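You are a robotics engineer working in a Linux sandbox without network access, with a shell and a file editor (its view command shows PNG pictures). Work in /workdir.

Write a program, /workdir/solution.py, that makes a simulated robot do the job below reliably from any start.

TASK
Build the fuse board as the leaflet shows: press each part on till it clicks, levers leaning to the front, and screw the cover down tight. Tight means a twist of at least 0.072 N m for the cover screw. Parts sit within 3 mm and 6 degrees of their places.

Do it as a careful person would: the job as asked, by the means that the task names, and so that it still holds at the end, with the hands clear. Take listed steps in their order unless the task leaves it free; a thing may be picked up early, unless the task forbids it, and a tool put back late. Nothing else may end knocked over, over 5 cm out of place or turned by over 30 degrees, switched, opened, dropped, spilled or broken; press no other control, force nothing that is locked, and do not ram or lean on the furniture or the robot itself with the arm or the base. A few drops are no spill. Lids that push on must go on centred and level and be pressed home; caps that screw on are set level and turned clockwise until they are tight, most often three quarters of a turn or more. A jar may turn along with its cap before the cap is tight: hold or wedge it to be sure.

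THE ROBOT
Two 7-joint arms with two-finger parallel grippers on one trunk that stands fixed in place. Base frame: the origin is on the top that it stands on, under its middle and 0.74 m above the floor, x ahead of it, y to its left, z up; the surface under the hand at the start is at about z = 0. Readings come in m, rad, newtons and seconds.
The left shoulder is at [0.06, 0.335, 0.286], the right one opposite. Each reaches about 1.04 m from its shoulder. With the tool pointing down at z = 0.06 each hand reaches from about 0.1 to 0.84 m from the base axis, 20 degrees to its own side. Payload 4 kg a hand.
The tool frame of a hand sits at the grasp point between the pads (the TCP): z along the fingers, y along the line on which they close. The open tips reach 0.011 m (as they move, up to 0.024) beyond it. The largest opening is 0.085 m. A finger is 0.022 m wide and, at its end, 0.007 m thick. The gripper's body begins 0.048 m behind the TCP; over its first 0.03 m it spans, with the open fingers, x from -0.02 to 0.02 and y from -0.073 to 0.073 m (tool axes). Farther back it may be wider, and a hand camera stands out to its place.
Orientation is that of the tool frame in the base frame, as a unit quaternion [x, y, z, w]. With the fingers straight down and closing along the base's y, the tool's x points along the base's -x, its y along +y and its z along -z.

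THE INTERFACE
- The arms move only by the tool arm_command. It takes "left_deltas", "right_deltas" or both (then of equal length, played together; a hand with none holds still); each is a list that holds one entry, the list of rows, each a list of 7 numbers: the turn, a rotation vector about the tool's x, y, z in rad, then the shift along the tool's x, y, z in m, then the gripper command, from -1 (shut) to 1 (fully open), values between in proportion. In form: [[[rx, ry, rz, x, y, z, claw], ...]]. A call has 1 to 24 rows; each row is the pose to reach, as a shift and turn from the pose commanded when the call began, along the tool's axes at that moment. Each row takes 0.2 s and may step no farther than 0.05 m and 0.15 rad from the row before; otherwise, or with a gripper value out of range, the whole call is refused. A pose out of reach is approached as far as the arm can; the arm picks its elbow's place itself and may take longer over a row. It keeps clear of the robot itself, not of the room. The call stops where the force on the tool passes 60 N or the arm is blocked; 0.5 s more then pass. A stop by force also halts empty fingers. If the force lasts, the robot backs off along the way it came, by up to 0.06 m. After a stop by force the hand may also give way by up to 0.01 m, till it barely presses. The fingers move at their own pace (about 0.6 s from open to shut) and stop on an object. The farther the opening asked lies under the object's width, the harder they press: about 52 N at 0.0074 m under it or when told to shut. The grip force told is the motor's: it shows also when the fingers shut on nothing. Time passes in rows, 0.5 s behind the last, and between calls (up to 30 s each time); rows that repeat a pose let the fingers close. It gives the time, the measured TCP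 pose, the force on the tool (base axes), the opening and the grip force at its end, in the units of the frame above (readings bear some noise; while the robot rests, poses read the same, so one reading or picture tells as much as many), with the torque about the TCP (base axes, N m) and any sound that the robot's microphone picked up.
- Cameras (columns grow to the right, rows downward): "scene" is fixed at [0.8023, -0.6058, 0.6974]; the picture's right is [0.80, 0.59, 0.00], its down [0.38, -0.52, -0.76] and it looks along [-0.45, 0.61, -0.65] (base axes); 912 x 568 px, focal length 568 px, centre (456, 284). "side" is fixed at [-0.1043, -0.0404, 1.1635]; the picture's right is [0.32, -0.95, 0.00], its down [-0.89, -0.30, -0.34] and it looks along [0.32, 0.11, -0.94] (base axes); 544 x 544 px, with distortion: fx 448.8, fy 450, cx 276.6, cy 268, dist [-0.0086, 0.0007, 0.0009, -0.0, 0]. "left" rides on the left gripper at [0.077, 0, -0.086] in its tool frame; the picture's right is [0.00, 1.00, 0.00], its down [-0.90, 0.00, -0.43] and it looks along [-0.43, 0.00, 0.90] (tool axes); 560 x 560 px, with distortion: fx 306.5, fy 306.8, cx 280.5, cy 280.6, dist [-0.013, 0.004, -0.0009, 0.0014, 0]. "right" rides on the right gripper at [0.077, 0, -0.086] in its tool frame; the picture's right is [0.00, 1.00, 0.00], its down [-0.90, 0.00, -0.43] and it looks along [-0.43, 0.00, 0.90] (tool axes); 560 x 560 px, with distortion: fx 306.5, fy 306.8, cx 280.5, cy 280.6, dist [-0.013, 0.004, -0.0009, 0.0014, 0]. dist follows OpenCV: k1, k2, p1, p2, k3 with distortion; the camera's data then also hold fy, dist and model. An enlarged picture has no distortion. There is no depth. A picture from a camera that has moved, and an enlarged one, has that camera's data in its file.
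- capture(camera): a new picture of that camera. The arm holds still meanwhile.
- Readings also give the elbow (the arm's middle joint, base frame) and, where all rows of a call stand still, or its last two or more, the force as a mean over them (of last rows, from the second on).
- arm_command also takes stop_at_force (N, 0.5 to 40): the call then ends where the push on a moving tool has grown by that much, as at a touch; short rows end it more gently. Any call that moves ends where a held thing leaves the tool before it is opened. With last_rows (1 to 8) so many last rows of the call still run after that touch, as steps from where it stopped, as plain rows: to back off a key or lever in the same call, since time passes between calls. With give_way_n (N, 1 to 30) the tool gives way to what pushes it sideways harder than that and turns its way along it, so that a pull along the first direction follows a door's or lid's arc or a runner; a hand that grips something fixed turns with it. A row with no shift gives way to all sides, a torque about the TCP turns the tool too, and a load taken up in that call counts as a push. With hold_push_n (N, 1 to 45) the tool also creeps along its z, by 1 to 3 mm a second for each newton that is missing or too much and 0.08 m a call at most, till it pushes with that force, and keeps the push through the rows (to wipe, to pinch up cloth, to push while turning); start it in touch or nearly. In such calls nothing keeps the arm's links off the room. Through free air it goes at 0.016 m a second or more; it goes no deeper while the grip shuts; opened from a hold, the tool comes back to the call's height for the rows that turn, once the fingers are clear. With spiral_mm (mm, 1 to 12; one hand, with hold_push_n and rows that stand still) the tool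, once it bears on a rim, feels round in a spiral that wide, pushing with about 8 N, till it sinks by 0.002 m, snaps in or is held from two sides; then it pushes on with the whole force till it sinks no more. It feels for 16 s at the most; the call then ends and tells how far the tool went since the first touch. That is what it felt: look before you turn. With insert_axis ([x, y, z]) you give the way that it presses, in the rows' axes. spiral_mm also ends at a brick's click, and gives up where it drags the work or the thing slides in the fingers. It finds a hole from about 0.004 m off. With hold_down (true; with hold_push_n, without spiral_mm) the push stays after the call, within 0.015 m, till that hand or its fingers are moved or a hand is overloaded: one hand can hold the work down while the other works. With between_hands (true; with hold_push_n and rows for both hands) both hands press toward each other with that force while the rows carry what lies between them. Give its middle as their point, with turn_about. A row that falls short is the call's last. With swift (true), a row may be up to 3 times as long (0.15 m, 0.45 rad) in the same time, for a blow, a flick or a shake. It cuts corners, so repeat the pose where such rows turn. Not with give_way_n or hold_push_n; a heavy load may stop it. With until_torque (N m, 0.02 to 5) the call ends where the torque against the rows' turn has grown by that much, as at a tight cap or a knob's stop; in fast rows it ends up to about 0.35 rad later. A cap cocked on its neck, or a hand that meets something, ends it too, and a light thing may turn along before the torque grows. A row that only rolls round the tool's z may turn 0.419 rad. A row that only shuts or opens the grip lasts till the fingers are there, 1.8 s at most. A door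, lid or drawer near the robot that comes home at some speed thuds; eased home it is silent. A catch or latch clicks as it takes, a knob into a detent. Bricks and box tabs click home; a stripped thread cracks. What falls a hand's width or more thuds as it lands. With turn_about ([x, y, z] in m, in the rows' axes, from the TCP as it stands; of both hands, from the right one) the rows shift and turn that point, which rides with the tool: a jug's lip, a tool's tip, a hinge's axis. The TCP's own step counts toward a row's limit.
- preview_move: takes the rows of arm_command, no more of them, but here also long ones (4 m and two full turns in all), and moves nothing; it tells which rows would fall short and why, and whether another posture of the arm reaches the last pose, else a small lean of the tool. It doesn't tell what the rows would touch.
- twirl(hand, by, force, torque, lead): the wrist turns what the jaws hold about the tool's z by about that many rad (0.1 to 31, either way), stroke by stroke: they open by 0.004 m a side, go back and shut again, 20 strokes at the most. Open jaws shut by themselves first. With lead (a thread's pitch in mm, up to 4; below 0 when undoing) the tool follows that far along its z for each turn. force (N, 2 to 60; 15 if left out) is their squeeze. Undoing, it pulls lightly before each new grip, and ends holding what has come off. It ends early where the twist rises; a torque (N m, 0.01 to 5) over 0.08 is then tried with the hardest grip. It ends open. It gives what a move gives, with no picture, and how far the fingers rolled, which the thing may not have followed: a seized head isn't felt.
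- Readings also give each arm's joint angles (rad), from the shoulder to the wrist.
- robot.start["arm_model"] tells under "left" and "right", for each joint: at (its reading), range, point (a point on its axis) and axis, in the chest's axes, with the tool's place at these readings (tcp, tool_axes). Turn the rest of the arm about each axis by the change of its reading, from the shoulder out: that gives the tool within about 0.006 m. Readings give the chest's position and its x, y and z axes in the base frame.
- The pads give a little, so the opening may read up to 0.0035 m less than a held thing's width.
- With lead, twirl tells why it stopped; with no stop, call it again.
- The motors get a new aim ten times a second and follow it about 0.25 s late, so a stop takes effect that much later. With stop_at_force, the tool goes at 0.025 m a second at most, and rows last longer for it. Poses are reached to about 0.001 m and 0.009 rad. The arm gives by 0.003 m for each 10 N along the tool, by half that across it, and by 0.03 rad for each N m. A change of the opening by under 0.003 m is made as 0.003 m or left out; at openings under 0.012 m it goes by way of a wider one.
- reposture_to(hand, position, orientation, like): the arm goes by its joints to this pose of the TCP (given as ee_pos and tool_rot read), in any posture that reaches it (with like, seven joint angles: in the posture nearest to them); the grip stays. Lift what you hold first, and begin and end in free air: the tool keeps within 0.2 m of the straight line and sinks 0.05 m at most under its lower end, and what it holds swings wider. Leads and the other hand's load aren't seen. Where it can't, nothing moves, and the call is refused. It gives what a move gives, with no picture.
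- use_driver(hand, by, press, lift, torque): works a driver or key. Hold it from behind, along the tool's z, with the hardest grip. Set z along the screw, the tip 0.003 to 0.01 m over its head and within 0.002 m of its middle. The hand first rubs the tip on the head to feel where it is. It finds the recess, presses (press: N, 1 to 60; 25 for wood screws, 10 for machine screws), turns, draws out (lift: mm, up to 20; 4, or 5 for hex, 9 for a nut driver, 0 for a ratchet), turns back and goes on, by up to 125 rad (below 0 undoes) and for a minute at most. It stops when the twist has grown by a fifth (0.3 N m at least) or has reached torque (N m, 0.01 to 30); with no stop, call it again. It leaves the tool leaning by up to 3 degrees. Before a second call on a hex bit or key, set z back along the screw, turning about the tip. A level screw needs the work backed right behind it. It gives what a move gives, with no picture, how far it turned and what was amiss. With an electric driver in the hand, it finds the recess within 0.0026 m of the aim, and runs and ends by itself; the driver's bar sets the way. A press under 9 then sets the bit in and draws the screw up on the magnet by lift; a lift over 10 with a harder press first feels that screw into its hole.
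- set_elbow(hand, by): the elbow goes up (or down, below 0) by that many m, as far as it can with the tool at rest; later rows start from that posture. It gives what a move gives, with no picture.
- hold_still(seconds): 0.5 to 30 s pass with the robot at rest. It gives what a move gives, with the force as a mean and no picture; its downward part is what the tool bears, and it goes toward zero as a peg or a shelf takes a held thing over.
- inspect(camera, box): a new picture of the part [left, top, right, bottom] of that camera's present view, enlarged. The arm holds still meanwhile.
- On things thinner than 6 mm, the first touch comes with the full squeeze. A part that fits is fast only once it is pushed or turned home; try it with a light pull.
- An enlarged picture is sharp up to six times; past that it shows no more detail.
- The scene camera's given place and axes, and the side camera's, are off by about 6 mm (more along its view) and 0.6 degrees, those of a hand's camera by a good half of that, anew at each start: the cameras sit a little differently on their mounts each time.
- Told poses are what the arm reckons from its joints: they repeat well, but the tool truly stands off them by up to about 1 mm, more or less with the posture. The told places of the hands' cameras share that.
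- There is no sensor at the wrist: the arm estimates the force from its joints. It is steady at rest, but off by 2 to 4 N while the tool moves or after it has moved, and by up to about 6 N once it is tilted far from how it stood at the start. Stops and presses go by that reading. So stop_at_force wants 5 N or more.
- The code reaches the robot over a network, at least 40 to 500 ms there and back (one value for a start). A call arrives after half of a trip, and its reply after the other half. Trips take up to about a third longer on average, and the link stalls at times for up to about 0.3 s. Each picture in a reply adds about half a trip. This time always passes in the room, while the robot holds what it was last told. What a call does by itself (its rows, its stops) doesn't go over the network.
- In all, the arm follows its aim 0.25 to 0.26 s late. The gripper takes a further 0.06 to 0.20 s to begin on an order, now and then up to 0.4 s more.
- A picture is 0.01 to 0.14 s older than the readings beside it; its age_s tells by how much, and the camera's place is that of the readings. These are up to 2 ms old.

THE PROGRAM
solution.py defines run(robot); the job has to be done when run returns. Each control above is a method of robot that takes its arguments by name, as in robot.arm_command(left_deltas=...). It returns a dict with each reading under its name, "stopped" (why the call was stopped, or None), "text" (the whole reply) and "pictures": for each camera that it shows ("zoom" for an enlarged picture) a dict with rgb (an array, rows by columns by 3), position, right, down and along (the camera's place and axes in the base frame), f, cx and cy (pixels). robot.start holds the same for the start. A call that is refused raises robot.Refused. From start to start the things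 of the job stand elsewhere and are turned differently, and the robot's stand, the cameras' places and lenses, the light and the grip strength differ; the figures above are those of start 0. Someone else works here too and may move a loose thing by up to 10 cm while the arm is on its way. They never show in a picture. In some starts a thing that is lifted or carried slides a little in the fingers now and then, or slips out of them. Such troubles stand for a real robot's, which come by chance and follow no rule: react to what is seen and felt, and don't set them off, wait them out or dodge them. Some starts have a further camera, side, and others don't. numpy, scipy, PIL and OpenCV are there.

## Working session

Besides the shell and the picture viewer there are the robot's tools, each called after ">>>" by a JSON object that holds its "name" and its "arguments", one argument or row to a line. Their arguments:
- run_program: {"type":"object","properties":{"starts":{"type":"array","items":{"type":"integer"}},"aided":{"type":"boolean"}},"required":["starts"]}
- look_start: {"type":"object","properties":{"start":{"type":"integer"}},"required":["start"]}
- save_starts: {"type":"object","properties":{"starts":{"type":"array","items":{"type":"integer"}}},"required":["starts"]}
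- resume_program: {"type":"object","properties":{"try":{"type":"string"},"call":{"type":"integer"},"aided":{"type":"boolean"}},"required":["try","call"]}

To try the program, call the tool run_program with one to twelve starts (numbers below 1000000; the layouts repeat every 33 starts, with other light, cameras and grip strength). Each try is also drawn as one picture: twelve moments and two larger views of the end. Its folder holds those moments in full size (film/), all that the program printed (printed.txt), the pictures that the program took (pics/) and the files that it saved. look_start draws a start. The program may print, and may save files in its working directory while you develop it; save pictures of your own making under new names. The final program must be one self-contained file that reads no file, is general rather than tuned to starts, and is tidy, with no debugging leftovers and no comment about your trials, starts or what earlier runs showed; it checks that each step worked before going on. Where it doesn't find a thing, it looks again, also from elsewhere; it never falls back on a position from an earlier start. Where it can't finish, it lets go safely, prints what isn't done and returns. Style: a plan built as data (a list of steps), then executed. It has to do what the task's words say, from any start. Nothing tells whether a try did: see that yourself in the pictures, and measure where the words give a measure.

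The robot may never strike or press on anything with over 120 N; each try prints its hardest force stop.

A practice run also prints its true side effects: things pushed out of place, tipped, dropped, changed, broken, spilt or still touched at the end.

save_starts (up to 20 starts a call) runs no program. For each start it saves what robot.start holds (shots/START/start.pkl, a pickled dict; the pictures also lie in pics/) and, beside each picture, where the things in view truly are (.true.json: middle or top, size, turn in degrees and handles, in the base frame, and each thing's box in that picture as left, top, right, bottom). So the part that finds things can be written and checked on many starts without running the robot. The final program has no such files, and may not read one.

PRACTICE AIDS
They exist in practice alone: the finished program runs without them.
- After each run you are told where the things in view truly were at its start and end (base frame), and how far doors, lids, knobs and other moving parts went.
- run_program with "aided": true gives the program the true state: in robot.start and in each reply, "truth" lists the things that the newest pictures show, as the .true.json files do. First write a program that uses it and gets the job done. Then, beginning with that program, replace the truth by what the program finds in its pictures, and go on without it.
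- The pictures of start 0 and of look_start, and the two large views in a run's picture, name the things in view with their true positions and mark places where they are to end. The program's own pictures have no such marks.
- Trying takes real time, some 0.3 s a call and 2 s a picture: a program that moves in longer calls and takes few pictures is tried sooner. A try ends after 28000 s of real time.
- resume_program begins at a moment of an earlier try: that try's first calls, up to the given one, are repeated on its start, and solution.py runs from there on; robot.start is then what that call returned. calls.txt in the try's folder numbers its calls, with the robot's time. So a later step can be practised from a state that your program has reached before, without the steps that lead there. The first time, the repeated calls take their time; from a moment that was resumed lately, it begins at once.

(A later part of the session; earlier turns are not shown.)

```bash
cd /workdir && cat src/e_things.py src/f_arm.py
```

```text
# ---------------------------------------------------------------- the things, how they lie and how they can be held

UPRIGHT = np.eye(4)
HALF_TURN = turn(Z * math.pi)
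ROUND = [turn(Z * angle * DEG) for angle in range(0, 360, 15)]


@dataclass
class Grip:
    pose: np.ndarray                # the tool in the frame of the thing
    width: int                      # mm between the pads when they hold
    ready: int                      # mm between them before and after
    cost: float


@dataclass(eq=False)
class Thing:
    name: str
    shape: Shape
    rests: list                     # the ways in which it usually lies on the bench
    grips: list = field(default_factory=list)
    tumbles: list = ()              # the ways in which it may lie after a fall
    bulk: Shape = None              # what to keep clear of, where that is more than its shape
    pose: np.ndarray = None
    loose: bool = True
    part: bool = True               # of the fuse board, so that it needn't stay where it is
    seen: Sighting = None           # how it was last found on the bench
    home: np.ndarray = None         # where it lay when it was first picked up
    nest: tuple = None              # the thing in which it stands, and its pose in that

    @cached_property
    def templates(self):
        return [Template(self.shape, rest) for rest in (*self.rests, *self.tumbles)]

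    def template_at(self, at):
        """The template for the way up that the thing has at a pose, or None."""
        return next((template for template in self.templates if at[2, :3] @ template.rest[2, :3] > 0.9), None)

    @property
    def middle(self):
        return apply(self.pose, self.shape.middle)


def grips(tip, closing, approach, leans, width, spare, cost=0.0):
    """Grips whose fingertips reach down to tip (mm), leaning both ways about the closing axis, the camera on either side."""
    found = []
    for lean, k in itertools.product(sorted({*leans, *(-lean for lean in leans)}), (1, -1)):
        z = spin(closing, lean * DEG) @ approach
        aside = z - (z @ approach) * approach
        place = tip + 12 * aside - 9.5 * np.linalg.norm(aside) * approach - fingertip(width) * z
        found.append(Grip(pose(place * MM, np.column_stack([np.cross(k * closing, z), k * closing, z])),
                          width, width + spare, cost + (lean / 50) ** 2))
    return found


def lying(shape, axis, degrees):
    """The pose of a shape that is tipped about an axis and lies on the bench, its middle over the origin."""
    tipped = turn(axis * degrees * DEG) @ pose(-shape.middle)
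    return raised(tipped, -shape.lowest(tipped))


def module(name, colour):
    shape, width = module_shape(colour), SLOTS[colour][1]
    nose = [grip for x in (0, -6, 6) for grip in grips((x, 0, 52.5), Y, -Z, range(0, 91, 15), 45, 15, abs(x) / 20)]
    sides = [grip for approach in spin(X, np.arange(8) * 45 * DEG) @ Z
             for grip in grips((0, 0, 36) + 5 * approach, X, approach, (0,), width * PITCH, 15, 1.5)]
    ends = [grip for y in (-35, 35) for k in (-1, 1) for grip in grips((k * (shape.high[0] / MM - 4), y, 25), Z, k * X, (0,), 50, 15, 2.5)]
    flat, endwise = ([lying(shape, axis, k * 90) for k in (-1, 1)] for axis in (Y, X))
    rests, tumbles = ([UPRIGHT, *flat], endwise) if width > 1 else ([UPRIGHT], flat + endwise)
    return Thing(name, shape, rests, nose + sides + ends, tumbles)


def bar(name, colour):
    shape = bar_shape(colour)
    brass = [grip for x in (0, -8, 8, -16, 16) for grip in grips((x, 0, 18.3), Y, -Z, (0, 15), 9, 20, abs(x) / 30)]
    side = [grip for x in (-28, 28) for k in (-1, 1) for grip in grips((x, -5.5 * k, 12.2), Z, -k * Y, (0, 20, 40), 25, 20)]
    base = [grip for x in (-26, 26) for grip in grips((x, 0, 11), Y, Z, (0, 20), 16, 18, 1)]
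    return Thing(name, shape, [lying(shape, X, 90)], brass + side + base, [UPRIGHT, lying(shape, X, 180)])


def busbar():
    shape = busbar_shape()
    top = [grip for x in (0, -18, 18) for grip in grips((x, -9.85, 11), Y, -Z, (0, 15, 30, 42, 53, 62), 10, 10, abs(x) / 20)]
    edge = [grip for x in (-36, 36) for grip in grips((x, -12.5, 9.5), Z, -Y, (0, 20), 19, 16, 1)]
    under = [grip for x in (-36, 36) for grip in grips((x, -9.85, 6.5), Y, Z, (0, 20), 10, 10, 1)]
    return Thing("busbar", shape, [UPRIGHT], top + edge + under, [lying(shape, X, 90), lying(shape, X, 180)])


def cover():
    return Thing("cover", cover_shape(), [UPRIGHT], grips((0, RAIL_Y, 39), Y, -Z, range(0, 61, 15), 56, 18))


def screw(name, holder, x):
    shape = screw_shape()
    head = [replace(grip, pose=spun @ grip.pose) for spun in ROUND[:12] for grip in grips((0, 0, 14), Y, -Z, (0, 15, 30, 45), 9, 13)]
    aslant = grips((-2, 0, 18), Y, -X, (35, 45, 55, 65), 9, 13, 1)
    return Thing(name, shape, [], head + aslant, [lying(shape, -Y, 83)], nest=(holder, shift(x * MM, 0, 6 * MM)))


def driver():
    across = [replace(grip, pose=turn(Z * roll * DEG) @ grip.pose) for roll in (0, -10, 10, -20, 20)
              for grip in grips((abs(roll) / 4 - 8, 0, 116), Y, -X, (0, 20, 40), 26, 11, abs(roll) / 25)]
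    behind = grips((0, 0, 148), Y, -Z, (0,), 33, 22)
    return Thing("screwdriver", driver_shape(), [shift(z=11.5 * MM) @ turn(-Y * 86 * DEG) @ shift(z=-102 * MM)], across + behind, part=False)


# ---------------------------------------------------------------- one arm of the robot

ROW_SHIFT, ROW_TURN = 0.042, 0.13
CALL_SHIFT, CALL_TURN = 0.45, 1.5   # beyond these, the rows of one call get too inexact
PARKED = np.array([12 * DEG, 0.25, 0, 1.0, 0, 1.3, 0])
PADDING = 12                        # mm round an arm's links, out of which the robot keeps its other arm
GIVE = 0.3 * MM                     # how far the arm gives for each newton


class Snag(Exception):
    """Something went otherwise than planned; the step can be taken up again from how things now stand."""


class Stuck(Exception):
    """The job can't be finished."""


class Arm:
    def __init__(self, robot, side):
        self.robot, self.side = robot, side
        start = robot.start
        self.chain = Chain(start["arm_model"][side], pose(start["chest position"], np.array(start["chest axes"]).T))
        self.shapes = {padding: link_shapes(self.chain, padding) for padding in (0, PADDING)}
        self.outward = np.sign(self.chain.shoulder[1])
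        self.parked = PARKED * self.chain.signs * np.where(np.arange(7) == 0, self.outward, 1)
        self.mount = np.zeros(6)
        self.load = self.grip = None
        self.errand, self.shunned = None, []    # where it was last sent; and (pose, cost) where that went wrong
        self.claw, self.heard = FULL_OPENING, ""
        self.read(start)
        self.lens = start["pictures"][side]
        axes = np.column_stack([self.lens[name] for name in ("right", "down", "along")])
        self.camera = inv(self.pose) @ pose(self.lens["position"], Rotation.from_matrix(axes).as_matrix())

    def read(self, reply):
        self.pose = pose(reply[self.side + "_ee_pos"], Rotation.from_quat(reply[self.side + "_tool_rot"]).as_matrix())
        self.q = np.array(reply[self.side + "_joint angles"])
        self.force, self.torque = np.array(reply[self.side + "_ft_force"]), np.array(reply[self.side + "_wrist_torque"])
        self.opening, self.squeeze = reply[self.side + "_opening"] / MM, reply[self.side + "_gripper_force"]
        self.heard += str(reply.get("heard") or "")
        if self.load:
            self.load.pose = self.pose @ inv(self.grip.pose)
        return reply

    def call(self, control, **arguments):
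        try:
            return self.read(getattr(self.robot, control)(**arguments))
        except self.robot.Refused as refusal:
            raise Snag(f"{control} was refused: {refusal}") from refusal

    def hold(self, thing, grip):
        self.load, self.grip = thing, grip
        if thing:
            thing.pose = self.pose @ inv(grip.pose)

    @property
    def pads(self):
        """The tool's frame, moved to where the pads hold."""
        return self.pose @ shift(z=(fingertip(self.grip.width) - 8) * MM)

    def grips(self, grip):
        """Whether the fingers press on something that is as wide as a grip."""
        return self.squeeze > 8 and -4.5 < self.opening - grip.width < 3

    def links(self, q, padding=0):
        """The arm's links as bodies, for one posture or for many."""
        frames = self.chain.links(q)
        return list(zip(self.shapes[padding], (np.eye(4), *(frames[..., joint, :, :] for joint in (1, 3, 5)))))

    def bodies(self, padding=0):
        return [(gripper_shape(round(np.clip(self.opening, 0, FULL_OPENING))), self.pose), *self.links(self.q, padding)]

    def step(self, steps, **options):
        """One call, with a row for each step from the present aim. Tells why it was stopped on the way, if it was."""
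        rows = np.array([[*rotvec(step), *step[:3, 3], 2 * self.claw / FULL_OPENING - 1] for step in steps])
        return self.call("arm_command", **{self.side + "_deltas": [rows.tolist()]}, **options)["stopped"]

    def play(self, poses, **options):
        """The same through any number of poses."""
        stopped, poses = None, list(poses)
        while poses and not stopped:
            poses[:1] = line(self.pose, poses[0], ROW_SHIFT + 3 * MM, ROW_TURN + 0.008)
            near = list(itertools.takewhile(lambda T: np.all(np.less(gap(self.pose, T), (CALL_SHIFT, CALL_TURN))), poses[:24]))
            stopped = self.step(inv(self.pose) @ np.array(near), **options)
            if not stopped and np.any(np.greater(gap(self.pose, near[-1]), (0.02, 0.1))):
                stopped = "it fell short"
            poses = poses[len(near):]
        return stopped

    def run(self, poses):
        """A move through free air, which has to arrive."""
        for rows in (poses, poses[-1:]):
            if stopped := self.play(rows):
                raise Snag(f"the {self.side} arm was stopped: {stopped}")
            if np.all(np.less(gap(self.pose, poses[-1]), (4 * MM, 0.04))):
                return
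        raise Snag(f"the {self.side} arm fell short")

    def trim(self, goal):
        """Works off what the joints' friction leaves of a move, unless something is in the way."""
        resting = self.force
        for _ in range(4):
            if np.abs(self.pose - goal)[:2, 3].max() > 0.35 * MM and np.linalg.norm(self.force - resting) < 5:
                self.play([goal])

    def go(self, goal, step=0.025):
        self.run(line(self.pose, goal, step))

    def feel(self, goal, force, step=4 * MM):
        """Moves toward goal slowly. Tells whether the tool met something on the way."""
        return bool(self.play(line(self.pose, goal, step), stop_at_force=force))

    def bear(self, push, resting, place=None):
        """Shifts the aim so that the force on the tool, over what it read at rest, comes nearer to a push straight down on a place."""
        stray = 0 if place is None else (self.pose[:3, 3] - place) * (1, 1, 0)
        self.play([pose((self.force - resting - push * Z) * GIVE - 0.7 * stray) @ self.pose])

    def ease(self, resting):
        """Lets a downward push go, without leaving the place."""
        for _ in range(6):
            if self.force[2] - resting[2] > 4:
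                self.bear(0, resting)

    def seek(self, force, width):
        """Presses straight down, and feels round in a spiral where it doesn't sink."""
        self.play([self.pose] * 2, hold_push_n=force, spiral_mm=width, insert_axis=(-self.pose[2, :3]).tolist())

    def roll(self, angle, **options):
        """Turns the load clockwise about its own z, as seen from above."""
        angles = np.linspace(0, angle, math.ceil(abs(angle) / 0.14) + 1)[1:]
        return self.step([inv(self.grip.pose) @ turn(-Z * each) @ self.grip.pose for each in angles], **options)

    def rise(self, height):
        """Goes straight up, also from where it presses on something."""
        self.play(line(self.pose, raised(self.pose, height), 0.015))

    def set_claw(self, opening):
        self.claw = min(opening, FULL_OPENING)
        self.play([self.pose] * 2)

    def reposture(self, goal, posture):
        self.call("reposture_to", hand=self.side, position=goal[:3, 3].tolist(), like=posture.tolist(),
                  orientation=Rotation.from_matrix(goal[:3, :3]).as_quat().tolist())

    def picture(self, point=None, span=0.0):
        """A new picture of the hand's camera: whole, or enlarged to a span on each side of a point."""
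        if point is None:
            return self.robot.capture(camera=self.side)["pictures"][self.side]
        whole = View(self.lens, self.pose @ self.camera, self.mount)
        half = np.clip(span / whole.grain(point), whole.size / 12, whole.size / 2)
        middle = np.clip(whole.project(point), half, whole.size - half)
        return self.robot.inspect(camera=self.side, box=[round(v) for v in (*middle - half, *middle + half)])["pictures"]["zoom"]
```

```bash
cd /workdir && cat src/g_planner.py src/h_pilot.py
```

```text
# ---------------------------------------------------------------- planning

HOVER = 0.06                        # how far above a grip the hand arrives and leaves
STANDOFF = 0.075                    # the same, along the tool, where two hands meet
SNUG, ROOMY = 1.0 * MM, 18 * MM
SETBACK = 1.0                       # what it costs to go again where things went wrong
DETOUR = 2.5                        # what it costs to change the grip on the way
SLACK = 7                           # mm by which the fingers open to let go in a tight place
MEETING_ROOM = np.array([[0.28, -0.2, 0.16], [0.5, 0.2, 0.36]])


@dataclass
class Berth:
    """Where a thing is to go."""
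    poses: list                     # any of these will do
    way: np.ndarray                 # the offsets from it by which the thing comes, from the top down
    lean: float                     # how far the tool may lean there
    roll: float = 0.0               # how far the tool has to roll there; a thing that isn't rolled is let go

    def path(self, tool):
        rolled = [tool @ turn(Z * angle) for angle in np.arange(0.25, self.roll + 0.25, 0.25)]
        return np.array([*through([pose(offset) @ tool for offset in (*self.way, np.zeros(3))]), *rolled])


@dataclass
class Meeting:
    pose: np.ndarray                # of the thing, in the air
    grip: Grip                      # of the hand that takes it


def through(corners, step=0.012):
    return np.concatenate([corners[:1], *(line(A, B, step) for A, B in itertools.pairwise(corners))])


def from_above(tool):
    """Whether the fingers point down enough, and shut level enough, to work on the bench."""
    return tool[2, 2] < -0.4 and abs(tool[2, 1]) < 0.4


def resting_grip(thing, grip):
    """Whether a thing in a grip can be set down in one of the ways in which it usually lies."""
    return any(from_above(rest @ grip.pose) for rest in thing.rests)


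def descent(tool):
    return through([raised(tool, HOVER), tool])


def advance(tool):
    return through([tool @ shift(z=-STANDOFF), tool])


def sweep(chain, knots):
    """The tool's poses, half a row apart, as the joints go evenly from knot to knot and pause at each."""
    poses, shares = [], np.linspace(0, 1, 60)
    for a, b in itertools.pairwise(knots):
        dense = chain.tool(a + shares[:, None] * (b - a))
        shifts = np.linalg.norm(np.diff(dense[:, :3, 3], axis=0), axis=1) / ROW_SHIFT
        turns = np.linalg.norm(np.diff(dense[:, :3, :3], axis=0), axis=(1, 2)) / math.sqrt(2) / ROW_TURN
        progress = np.cumsum([0, *np.maximum(shifts, turns) + 1e-9])
        even = np.interp(np.linspace(0, progress[-1], 2 * math.ceil(progress[-1]) + 1)[1:], progress, shares)
        poses += list(chain.tool(a + np.append(even, [1, 1])[:, None] * (b - a)))
    return np.array(poses)


def straight(corners):
    """The same along straight lines."""
    poses = []
    for A, B in itertools.pairwise(corners):
        count = 2 * len(line(A, B, ROW_SHIFT, ROW_TURN))
        poses += [between(A, B, min(1, (i + 1) / count)) for i in range(count + 2)]
    return np.array(poses)


class Planner:
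    """Knows what stands where, and finds grips, places and routes that touch nothing."""

    def __init__(self, arms, box, things, fixtures):
        self.arms, self.box, self.things, self.fixtures = arms, box, things, fixtures
        self.floor = 0.0            # the hands stay above it
        self.bench = None           # the sides of an area that is known to be bench
        self.random = np.random.default_rng(0)

    def other(self, arm):
        return self.arms[1 - self.arms.index(arm)]

    def bodies(self, *without):
        return self.fixtures + [(thing.bulk or thing.shape, thing.pose) for thing in self.things
                                if thing.pose is not None and thing not in without and not (thing.nest and thing.nest[0] in without)]

    def room(self, shape, poses, bodies, limit):
        return np.minimum(shape.clearance(poses, bodies, limit), shape.lowest(poses) - self.floor)

    @staticmethod
    def links_clear(arm, postures, bodies, room):
        """Whether the links keep clear of the bodies, and the hand and wrist of their own arm."""
        foot, (upper, frames), fore, wrist = arm.links(postures)
        gaps = [shape.clearance(at, bodies, room) for shape, at in ((upper, frames), fore, wrist)] + [wrist[0].lowest(wrist[1])]
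        for shape, at in (wrist, (gripper_shape(60), arm.chain.tool(postures))):
            gaps += [shape.clearance(at, [foot], room), shape.clearance(np.linalg.inv(frames) @ at, [(upper, np.eye(4))], room)]
        return np.min(gaps) >= room

    def stance(self, arm, path, bodies, easy=False):
        """Postures in which the arm can go along a short path, or None. Easy ones are well away from the joints' ends."""
        postures, costs = (values[0] for values in arm.chain.postures(path[:1]))
        for k in np.argsort(costs)[:1 if easy else 5]:
            if np.isfinite(costs[k]) and (along := arm.chain.follow(arm.chain.settle(postures[k], path[0]), path)) is not None:
                if arm.chain.room(along).min() > 0.3 * easy and self.links_clear(arm, along[[0, -1]], bodies, 20 * MM):
                    return along
        return None

    def reaches(self, arm, path, *without, busy=(), easy=False):
        """Whether an arm can go along a short path, with the other one parked or where it is busy."""
        other = self.other(arm)
        busy = busy or other.links(other.parked, PADDING)
        return gripper_shape(60).clearance(path[[0, -1]], busy, ROOMY).min() > 10 * MM \
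            and self.stance(arm, path, self.bodies(*without) + busy, easy) is not None

    @staticmethod
    def ranked(arm, tools, costs):
        """The reachable ones of many tool poses as (cost, index), the easiest first."""
        if not len(tools):
            return []
        costs = costs + arm.chain.postures(tools)[1].min(1) + 2.5 * (1 + tools[:, 2, 2])
        for T, cost in arm.shunned:
            costs[(np.abs(tools - T)[:, :2, 3].max(1) < 0.03) & (np.abs(tools - T)[:, :3, :3].max((1, 2)) < 0.3)] += cost
        return [(costs[k], k) for k in np.argsort(costs) if np.isfinite(costs[k])]

    # ------------------------------------------------------------ taking and setting down

    def fits(self, arm, thing, at, grip):
        """What it costs for want of room to take or leave a thing at a pose; infinite where it can't be done."""
        tool, bodies = at @ grip.pose, self.bodies(thing)
        wide, shut, path = gripper_shape(grip.ready), gripper_shape(grip.width), descent(tool)
        if min(shut.lowest(tool), wide.lowest(tool), wide.clearance(path, [(thing.shape, at)], 2 * SNUG).min()) < SNUG:
            return math.inf
        room = min(wide.clearance(path, bodies, ROOMY).min(), shut.clearance(tool[None], bodies, ROOMY).min())
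        return 0.6 * (1 - room / ROOMY) ** 2 if room > 2.5 * SNUG and self.reaches(arm, path, thing) else math.inf

    def everyway(self, thing, extra=0.0):
        """All (arm, grip, cost) that there are for a thing."""
        return [(arm, grip, grip.cost + extra) for arm in self.arms for grip in thing.grips]

    def holds(self, thing, at, choices):
        """Those of the (arm, grip, cost) that can take a thing at a pose, about the best first."""
        queue = []
        for arm in self.arms:
            own = [(grip, cost) for who, grip, cost in choices if who is arm and from_above(at @ grip.pose)]
            tools = at @ np.array([grip.pose for grip, _ in own]).reshape(-1, 4, 4)
            queue += [(cost, id(arm), k, False, arm, own[k][0]) for cost, k in self.ranked(arm, tools, [cost for _, cost in own])]
        while queue:
            queue.sort()
            cost, *order, checked, arm, grip = queue.pop(0)
            if checked:
                yield arm, grip, cost
            elif np.isfinite(extra := self.fits(arm, thing, at, grip)):
                queue.append((cost + extra, *order, True, arm, grip))

    def docking(self, arm, thing, grip, berth):
        """The cost of bringing a thing in a grip to its berth, and the pose it then has; None where it can't be done."""
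        targets = np.array([T for T in berth.poses if (T @ grip.pose)[2, 2] < -math.cos(berth.lean)]).reshape(-1, 4, 4)
        bodies = self.bodies(thing)
        for cost, k in self.ranked(arm, targets @ grip.pose, 0.0):
            tool = targets[k] @ grip.pose
            path = berth.path(tool)
            if self.room(gripper_shape(grip.width), path, bodies, SNUG).min() < SNUG:
                continue
            if not berth.roll and self.room(gripper_shape(grip.width + SLACK), descent(tool), bodies, SNUG).min() < SNUG:
                continue
            if self.reaches(arm, path, thing, easy=berth.roll > 0):
                return cost + 5 * (1 + tool[2, 2]), targets[k]
        return None

    def finishers(self, thing, berth):
        """All (arm, grip, cost) with which a thing can go to its berth."""
        return [(arm, grip, grip.cost + found[0]) for arm in self.arms for grip in thing.grips
                if (found := self.docking(arm, thing, grip, berth))]

    def spots(self, thing, rest):
        """Free poses on the bench, as an array."""
        near = self.bodies(thing) + [arm.links(arm.q)[0] for arm in self.arms]
        places = grid(*(np.arange(low, high, 0.035) for low, high in BENCH.T), [0])
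        places = places[(places[:, :2] @ self.bench[:, :2].T + self.bench[:, 2]).max(1) < 0]
        places = places[np.min([shape.distance(apply(inv(T), places + 0.01 * Z)) for shape, T in near], axis=0) > 0.04]
        poses = np.array([pose(place) @ spun @ rest for place in places for spun in ROUND[::2]]).reshape(-1, 4, 4)
        corners = grid(*zip(thing.shape.low, thing.shape.high)) @ poses[:, :2, :3].transpose(0, 2, 1) + poses[:, None, :2, 3]
        return poses[(corners @ self.bench[:, :2].T + self.bench[:, 2]).max((1, 2)) < 0]

    def stopover(self, arm, thing, grip, takers, away_from=None):
        """A free pose on the bench at which an arm can leave a thing for one of the takers; or None."""
        poses, costs, bodies = [], [], self.bodies(thing)
        for rest in thing.rests:
            able = sorted((t for t in takers if from_above(rest @ t[1].pose)), key=lambda t: t[2] + 2.5 * (rest @ t[1].pose)[2, 2])
            if able and from_above(rest @ grip.pose):
                poses += list(spots := self.spots(thing, rest))
                costs += list(np.min([who.chain.postures(spots @ theirs.pose)[1].min(1) + cost for taker in self.arms
                                      for who, theirs, cost in [t for t in able if t[0] is taker][:2]], axis=0))
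        poses = np.array(poses).reshape(-1, 4, 4)
        costs = np.add(costs, 1.5 * np.linalg.norm(poses[:, :2, 3] - thing.pose[:2, 3], axis=1))
        if away_from is not None:
            costs[np.linalg.norm(poses[:, :3, 3] - away_from, axis=1) < thing.shape.radius + 0.17] = math.inf
        free = (poses[k] for _, k in self.ranked(arm, poses @ grip.pose, costs) if thing.shape.clearance(poses[k:k + 1], bodies, 0.025)[0] >= 0.025)
        return next((at for at in itertools.islice(free, 150)
                     if self.fits(arm, thing, at, grip) < 0.1 and next(self.holds(thing, at, takers), None)), None)

    def clearings(self, arm):
        """Poses of the tool, just above the bench, with room all round for what it holds; first the place that it came from."""
        thing, hand, bodies = arm.load, gripper_shape(FULL_OPENING), self.bodies(arm.load)
        tips = gripper_shape(arm.grip.width)
        places = self.spots(thing, UPRIGHT)
        if thing.seen:
            origin = apply(thing.seen.pose, thing.shape.middle) * (1, 1, 0)
            if np.linalg.norm(thing.middle[:2] - origin[:2]) < 0.03:
                yield raised(arm.pose, 3 * MM - tips.lowest(arm.pose))
            places = np.concatenate([places, pose(origin) @ np.array([turn(Z * yaw_of(thing.seen.pose)) @ spun for spun in ROUND[::6]])])
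        tools = raised(places @ turn(X * math.pi), tips.high[2] + 3 * MM)
        ranks = self.ranked(arm, tools, 3 * np.linalg.norm(tools[:, :2, 3] - arm.pose[:2, 3], axis=1))
        for margin, (_, k) in itertools.product((0.04, 0.008), ranks):
            load = tools[k] @ inv(arm.grip.pose)
            load = raised(load, -thing.shape.lowest(load))
            if min(2 * hand.clearance(tools[k:k + 1], bodies, margin)[0], thing.shape.clearance(load[None], bodies, margin)[0]) >= margin:
                if self.reaches(arm, descent(tools[k]), thing):
                    yield tools[k]

    def passers(self, thing, finishers):
        """All (arm, grip, cost) with which a thing can be set down for one of the finishers; failing those, handed to one."""
        rests = [rest for rest in thing.rests if any(from_above(rest @ grip.pose) for _, grip, _ in finishers)]
        return [hold for hold in self.everyway(thing) if any(from_above(rest @ hold[1].pose) for rest in rests)] \
            or [(arm, grip, cost) for arm, grip, cost in self.everyway(thing)
                if any(who is not arm and self.compatible(grip, theirs, 4 * SNUG) for who, theirs, _ in finishers)]

    @staticmethod
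    def compatible(one, two, room):
        """Whether each of two hands can come to its grip on a thing, and leave it, while the other one holds."""
        return all(gripper_shape(moving.ready).clearance(advance(moving.pose), [(gripper_shape(still.width), still.pose)], room).min() >= room
                   for moving, still in ((one, two), (two, one)))

    def meeting(self, giver, thing, grip, takers):
        """How the other arm can take a thing over in the air in one of the takers' grips; or None."""
        taker, hand = self.other(giver), gripper_shape(grip.ready)
        options = [(theirs, cost) for who, theirs, cost in sorted(takers, key=lambda t: t[2])
                   if who is taker and self.compatible(grip, theirs, 4 * SNUG)][:4]
        if not options:
            return None
        count, bodies = 1500, self.bodies(thing)
        poses = np.tile(np.eye(4), (count, 1, 1))
        poses[:, :3, :3], poses[:, :3, 3] = Rotation.random(count, self.random).as_matrix(), self.random.uniform(*MEETING_ROOM, (count, 3))
        poses = poses @ pose(-thing.shape.middle)
        poses = poses[(poses @ grip.pose)[:, 2, 2] < -0.1]
        costs = giver.chain.postures(poses @ grip.pose)[1].min(1) + 2.5 * (poses @ grip.pose)[:, 2, 2] + 3 * poses[:, 2, 3]
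        costs += self.box.shape.beyond(apply(inv(self.box.pose), poses[:, :3, 3] * (1, 1, 0))) < 0.04
        ranks = sorted((cost, k, i) for i, (theirs, own) in enumerate(options)
                       for cost, k in self.ranked(taker, poses @ theirs.pose, costs + own))
        for _, k, i in ranks[:60]:
            theirs = options[i][0]
            leaving, coming = advance(poses[k] @ grip.pose)[::-1], advance(poses[k] @ theirs.pose)
            if min(self.room(shape, at, bodies, 0.04).min() for shape, at in
                   ((hand, leaving), (gripper_shape(theirs.ready), coming), (thing.shape, poses[k:k + 1]))) < 0.04:
                continue
            if (along := self.stance(giver, leaving, bodies + [(gripper_shape(theirs.width), coming[-1])])) is not None:
                if self.stance(taker, coming, bodies + giver.links(along[0], PADDING) + [(hand, leaving[0])]) is not None:
                    return Meeting(poses[k], theirs)
        return None

    def first_holds(self, thing, finishers):
        """Arms and grips to take a thing with, the best first: those that can finish, or pass it on to one that can."""
        direct = list(itertools.islice(self.holds(thing, thing.pose, finishers), 4))
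        every = self.holds(thing, thing.pose, self.everyway(thing, DETOUR))
        hopeless = []
        for arm, grip, cost in itertools.islice(every, 10):
            while direct and direct[0][2] < cost + DETOUR / 2:
                yield direct.pop(0)[:2]
            if self.meeting(arm, thing, grip, finishers) or self.stopover(arm, thing, grip, finishers) is not None:
                yield arm, grip
            else:
                hopeless.append((arm, grip))
        yield from [hold[:2] for hold in direct] + hopeless

    def blocker(self, thing):
        """A loose part that keeps the hands from a thing, or None."""
        near = [other for other in self.things if other.loose and other.part and other is not thing and other.pose is not None]
        for other in sorted(near, key=lambda other: np.linalg.norm(other.middle - thing.middle) - other.shape.radius)[:4]:
            without = Planner(self.arms, self.box, [kept for kept in self.things if kept is not other], self.fixtures)
            if next(without.holds(thing, thing.pose, self.everyway(thing)), None):
                return other
        return None

    # ------------------------------------------------------------ routes

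    def route(self, arm, goal, then=()):
        """Rows that take the tool to goal in a posture from which it can go on along then; or None."""
        chain, hand = arm.chain, gripper_shape(round(max(arm.opening, arm.claw)))
        moving = [(hand, np.eye(4))] + ([(arm.load.shape, inv(arm.grip.pose))] if arm.load else [])
        bodies = self.bodies(arm.load) + self.other(arm).bodies(PADDING)
        postures, costs = (values[0] for values in chain.postures(goal[None]))
        ends = (chain.settle(postures[k], goal) for k in np.argsort(costs + 0.04 * ((postures - arm.q) ** 2).sum(1)) if np.isfinite(costs[k]))
        ends = list(itertools.islice((end for end in ends if chain.follow(end, np.array([goal, *then])) is not None), 3))

        def above(T, level):
            """The pose, if any, straight above T at which all that moves is as high as level."""
            short = level - min(shape.lowest(T @ at) for shape, at in moving)
            return [raised(T, short)] if short > 0.01 else []

        def lifted(q, level, aside=(0, 0)):
            for T in above(chain.tool(q), level):
                along = chain.follow(q, line(chain.tool(q), shift(*aside) @ T, 0.04))
                yield q - 0.3 * np.eye(7)[1] * chain.signs if along is None else along[-1]

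        def candidates():
            for level in (0.0, 0.13, 0.2, 0.3, 0.44):
                yield straight([arm.pose, *above(arm.pose, level), *above(goal, level), goal])
                for end in ends:
                    yield sweep(chain, [arm.q, *lifted(arm.q, level), *lifted(end, level), end])
            for end in ends * 20:
                first, last = (lifted(q, self.random.uniform(0.1, 0.35), self.random.normal(0, 0.06, 2)) for q in (arm.q, end))
                detour = [(arm.q + end + arm.parked) / 3 + self.random.normal(0, 0.4, 7)][:self.random.integers(2)]
                yield sweep(chain, [arm.q, *first, *detour, *last, end])

        def crowding(path):
            """A cost for passing close to things; infinite where it is too close."""
            rooms = np.min([self.room(shape, path @ at, bodies, ROOMY) for shape, at in moving], axis=0)
            wanted = np.minimum(*(min(room, 4 * MM) - 2 * MM + 0.2 * np.linalg.norm((path - T)[:, :3] * (0.05, 0.05, 0.05, 1), axis=(1, 2))
                                  for T, room in ((arm.pose, rooms[0]), (goal, max(rooms[-1], 0)))))
            return math.inf if np.any(rooms < np.minimum(wanted, wanted / 2).clip(max=6 * MM)) else 3 * (np.minimum(wanted, ROOMY) - rooms).max().clip(0) / ROOMY

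        best, least = None, math.inf
        for tried, path in enumerate(candidates()):
            if least < costs.min() + 0.5 + 0.05 * tried:
                break
            cost = 0.003 * len(path) + crowding(path)
            if cost < least and (along := chain.follow(arm.q, np.array([*path, *then]))) is not None:
                if (cost := cost + chain.strain(along[len(path) - 1])) < least and self.links_clear(arm, along[1::2], bodies, 8 * MM):
                    best, least = path[1::2], cost
        return best


# ---------------------------------------------------------------- moving about

ALL_ROUND = np.arange(12) * 30 * DEG
WATCH_DISTANCE = 0.28


def sight_lines(tilt, count):
    """Directions all round that are tilt degrees off the vertical."""
    return spin(Z, np.arange(count) * 2 * math.pi / count) @ spin(Y, tilt * DEG) @ -Z


def eye_pose(eye, target, heading):
    """The tool pose from which the hand's camera, on the side of heading, sees target well clear of the fingers."""
    ahead = unit(np.subtract(target, eye))
    side = unit(np.cross(ahead, (math.cos(heading), math.sin(heading), 0)))
    return pose(eye, np.column_stack([np.cross(side, ahead), side, ahead])) @ turn(Y * 8 * DEG) @ pose(-CAMERA)


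class Pilot:
    """Takes the arms along planned routes, one at a time."""

    def __init__(self, planner):
        self.planner = planner
        self.trails = {arm: [] for arm in planner.arms}

    def drive(self, arm, goal, then=()):
        """Tells whether there was a route."""
        if (rows := self.planner.route(arm, goal, then)) is None:
            return False
        if len(rows) > 6:
            self.trails[arm] = [*rows[-2::-1], arm.pose]
        arm.run(rows)
        return True

    def retrace(self, arm):
        """Backs out of a tight place by the way that the arm came."""
        trail, self.trails[arm] = self.trails[arm], []
        if trail and gap(arm.pose, trail[0])[0] < 0.05:
            arm.run([*line(arm.pose, trail[0], 0.02), *trail])

    def park(self, arm):
        """Takes an arm up and aside, and straightens out its joints if they have wound up."""
        goal = arm.chain.tool(arm.parked)
        if gap(arm.pose, goal)[0] > 0.02 and not self.drive(arm, goal):
            self.retrace(arm)
            if not self.drive(arm, goal):
                arm.rise(max(0.42 - arm.pose[2, 3], 0))
        if np.abs(arm.q - arm.parked).max() > 0.7 and arm.pose[2, 3] > 0.38:
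            arm.reposture(goal, arm.parked)

    def travel(self, arm, goal, then=(), alone=True):
        """Brings the tool to goal, the other arm out of the way first. Tells whether there was a route."""
        arm.errand = goal
        if alone:
            self.park(self.planner.other(arm))
        if self.drive(arm, goal, then):
            return True
        self.park(arm)
        if not (arrived := self.drive(arm, goal, then)):
            arm.shunned.append((goal, math.inf))
        return arrived

    def aim(self, arms, target, distance, sights, headings=ALL_ROUND, busy=()):
        """Brings one of the arms' cameras to see target along the best of the (direction, cost). Gives that arm, or None."""
        planner, bodies = self.planner, self.planner.bodies() + list(busy)
        tools = np.array([eye_pose(target - distance * sight, target, heading) for sight, _ in sights for heading in headings])
        roomy = planner.room(gripper_shape(FULL_OPENING), tools, bodies, 0.03) >= 0.03
        tools, costs = tools[roomy], np.repeat([cost for _, cost in sights], len(headings))[roomy]
        ranks = sorted((cost, i, k) for i, arm in enumerate(arms) for cost, k in planner.ranked(arm, tools, costs))
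        reachable = ((arms[i], tools[k]) for _, i, k in ranks[:150] if planner.reaches(arms[i], tools[k:k + 1], busy=busy))
        return next((arm for arm, tool in itertools.islice(reachable, 3) if self.travel(arm, tool, alone=not busy)), None)

    def overlook(self, arms, target, distance, headings=ALL_ROUND):
        """The same, from above."""
        sights = [(-Z, 0.0)] + [(sight, tilt / 40) for tilt in (20, 40) for sight in sight_lines(tilt, 8)]
        return self.aim(arms, target, distance, sights, headings)

    def watch(self, worker, at, marks):
        """Brings the idle arm's camera to see points on the worker's load at a pose, from where the worker's own can't judge them."""
        tool, target = at @ worker.grip.pose, marks.mean(0)
        along = worker.chain.follow(worker.q, line(worker.pose, tool, 0.02))
        down = [(gripper_shape(worker.grip.width + SLACK), tool), *worker.links(worker.q if along is None else along[-1], PADDING)]
        own, bodies = unit(target - apply(tool, CAMERA)), self.planner.bodies(worker.load) + down
        sights = [(sight, 5 * (1 - in_sight(target - WATCH_DISTANCE * sight, marks, bodies).mean())
                   + 2 * (sight @ tool[:3, 0]) ** 2 + 2 * (sight @ own) ** 2) for tilt in (35, 50, 65) for sight in sight_lines(tilt, 16)]
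        helper = self.planner.other(worker)
        helper.claw = FULL_OPENING
        return self.aim([helper], target, WATCH_DISTANCE, sights, busy=[*worker.bodies(PADDING), *down, (worker.load.shape, at)])
```

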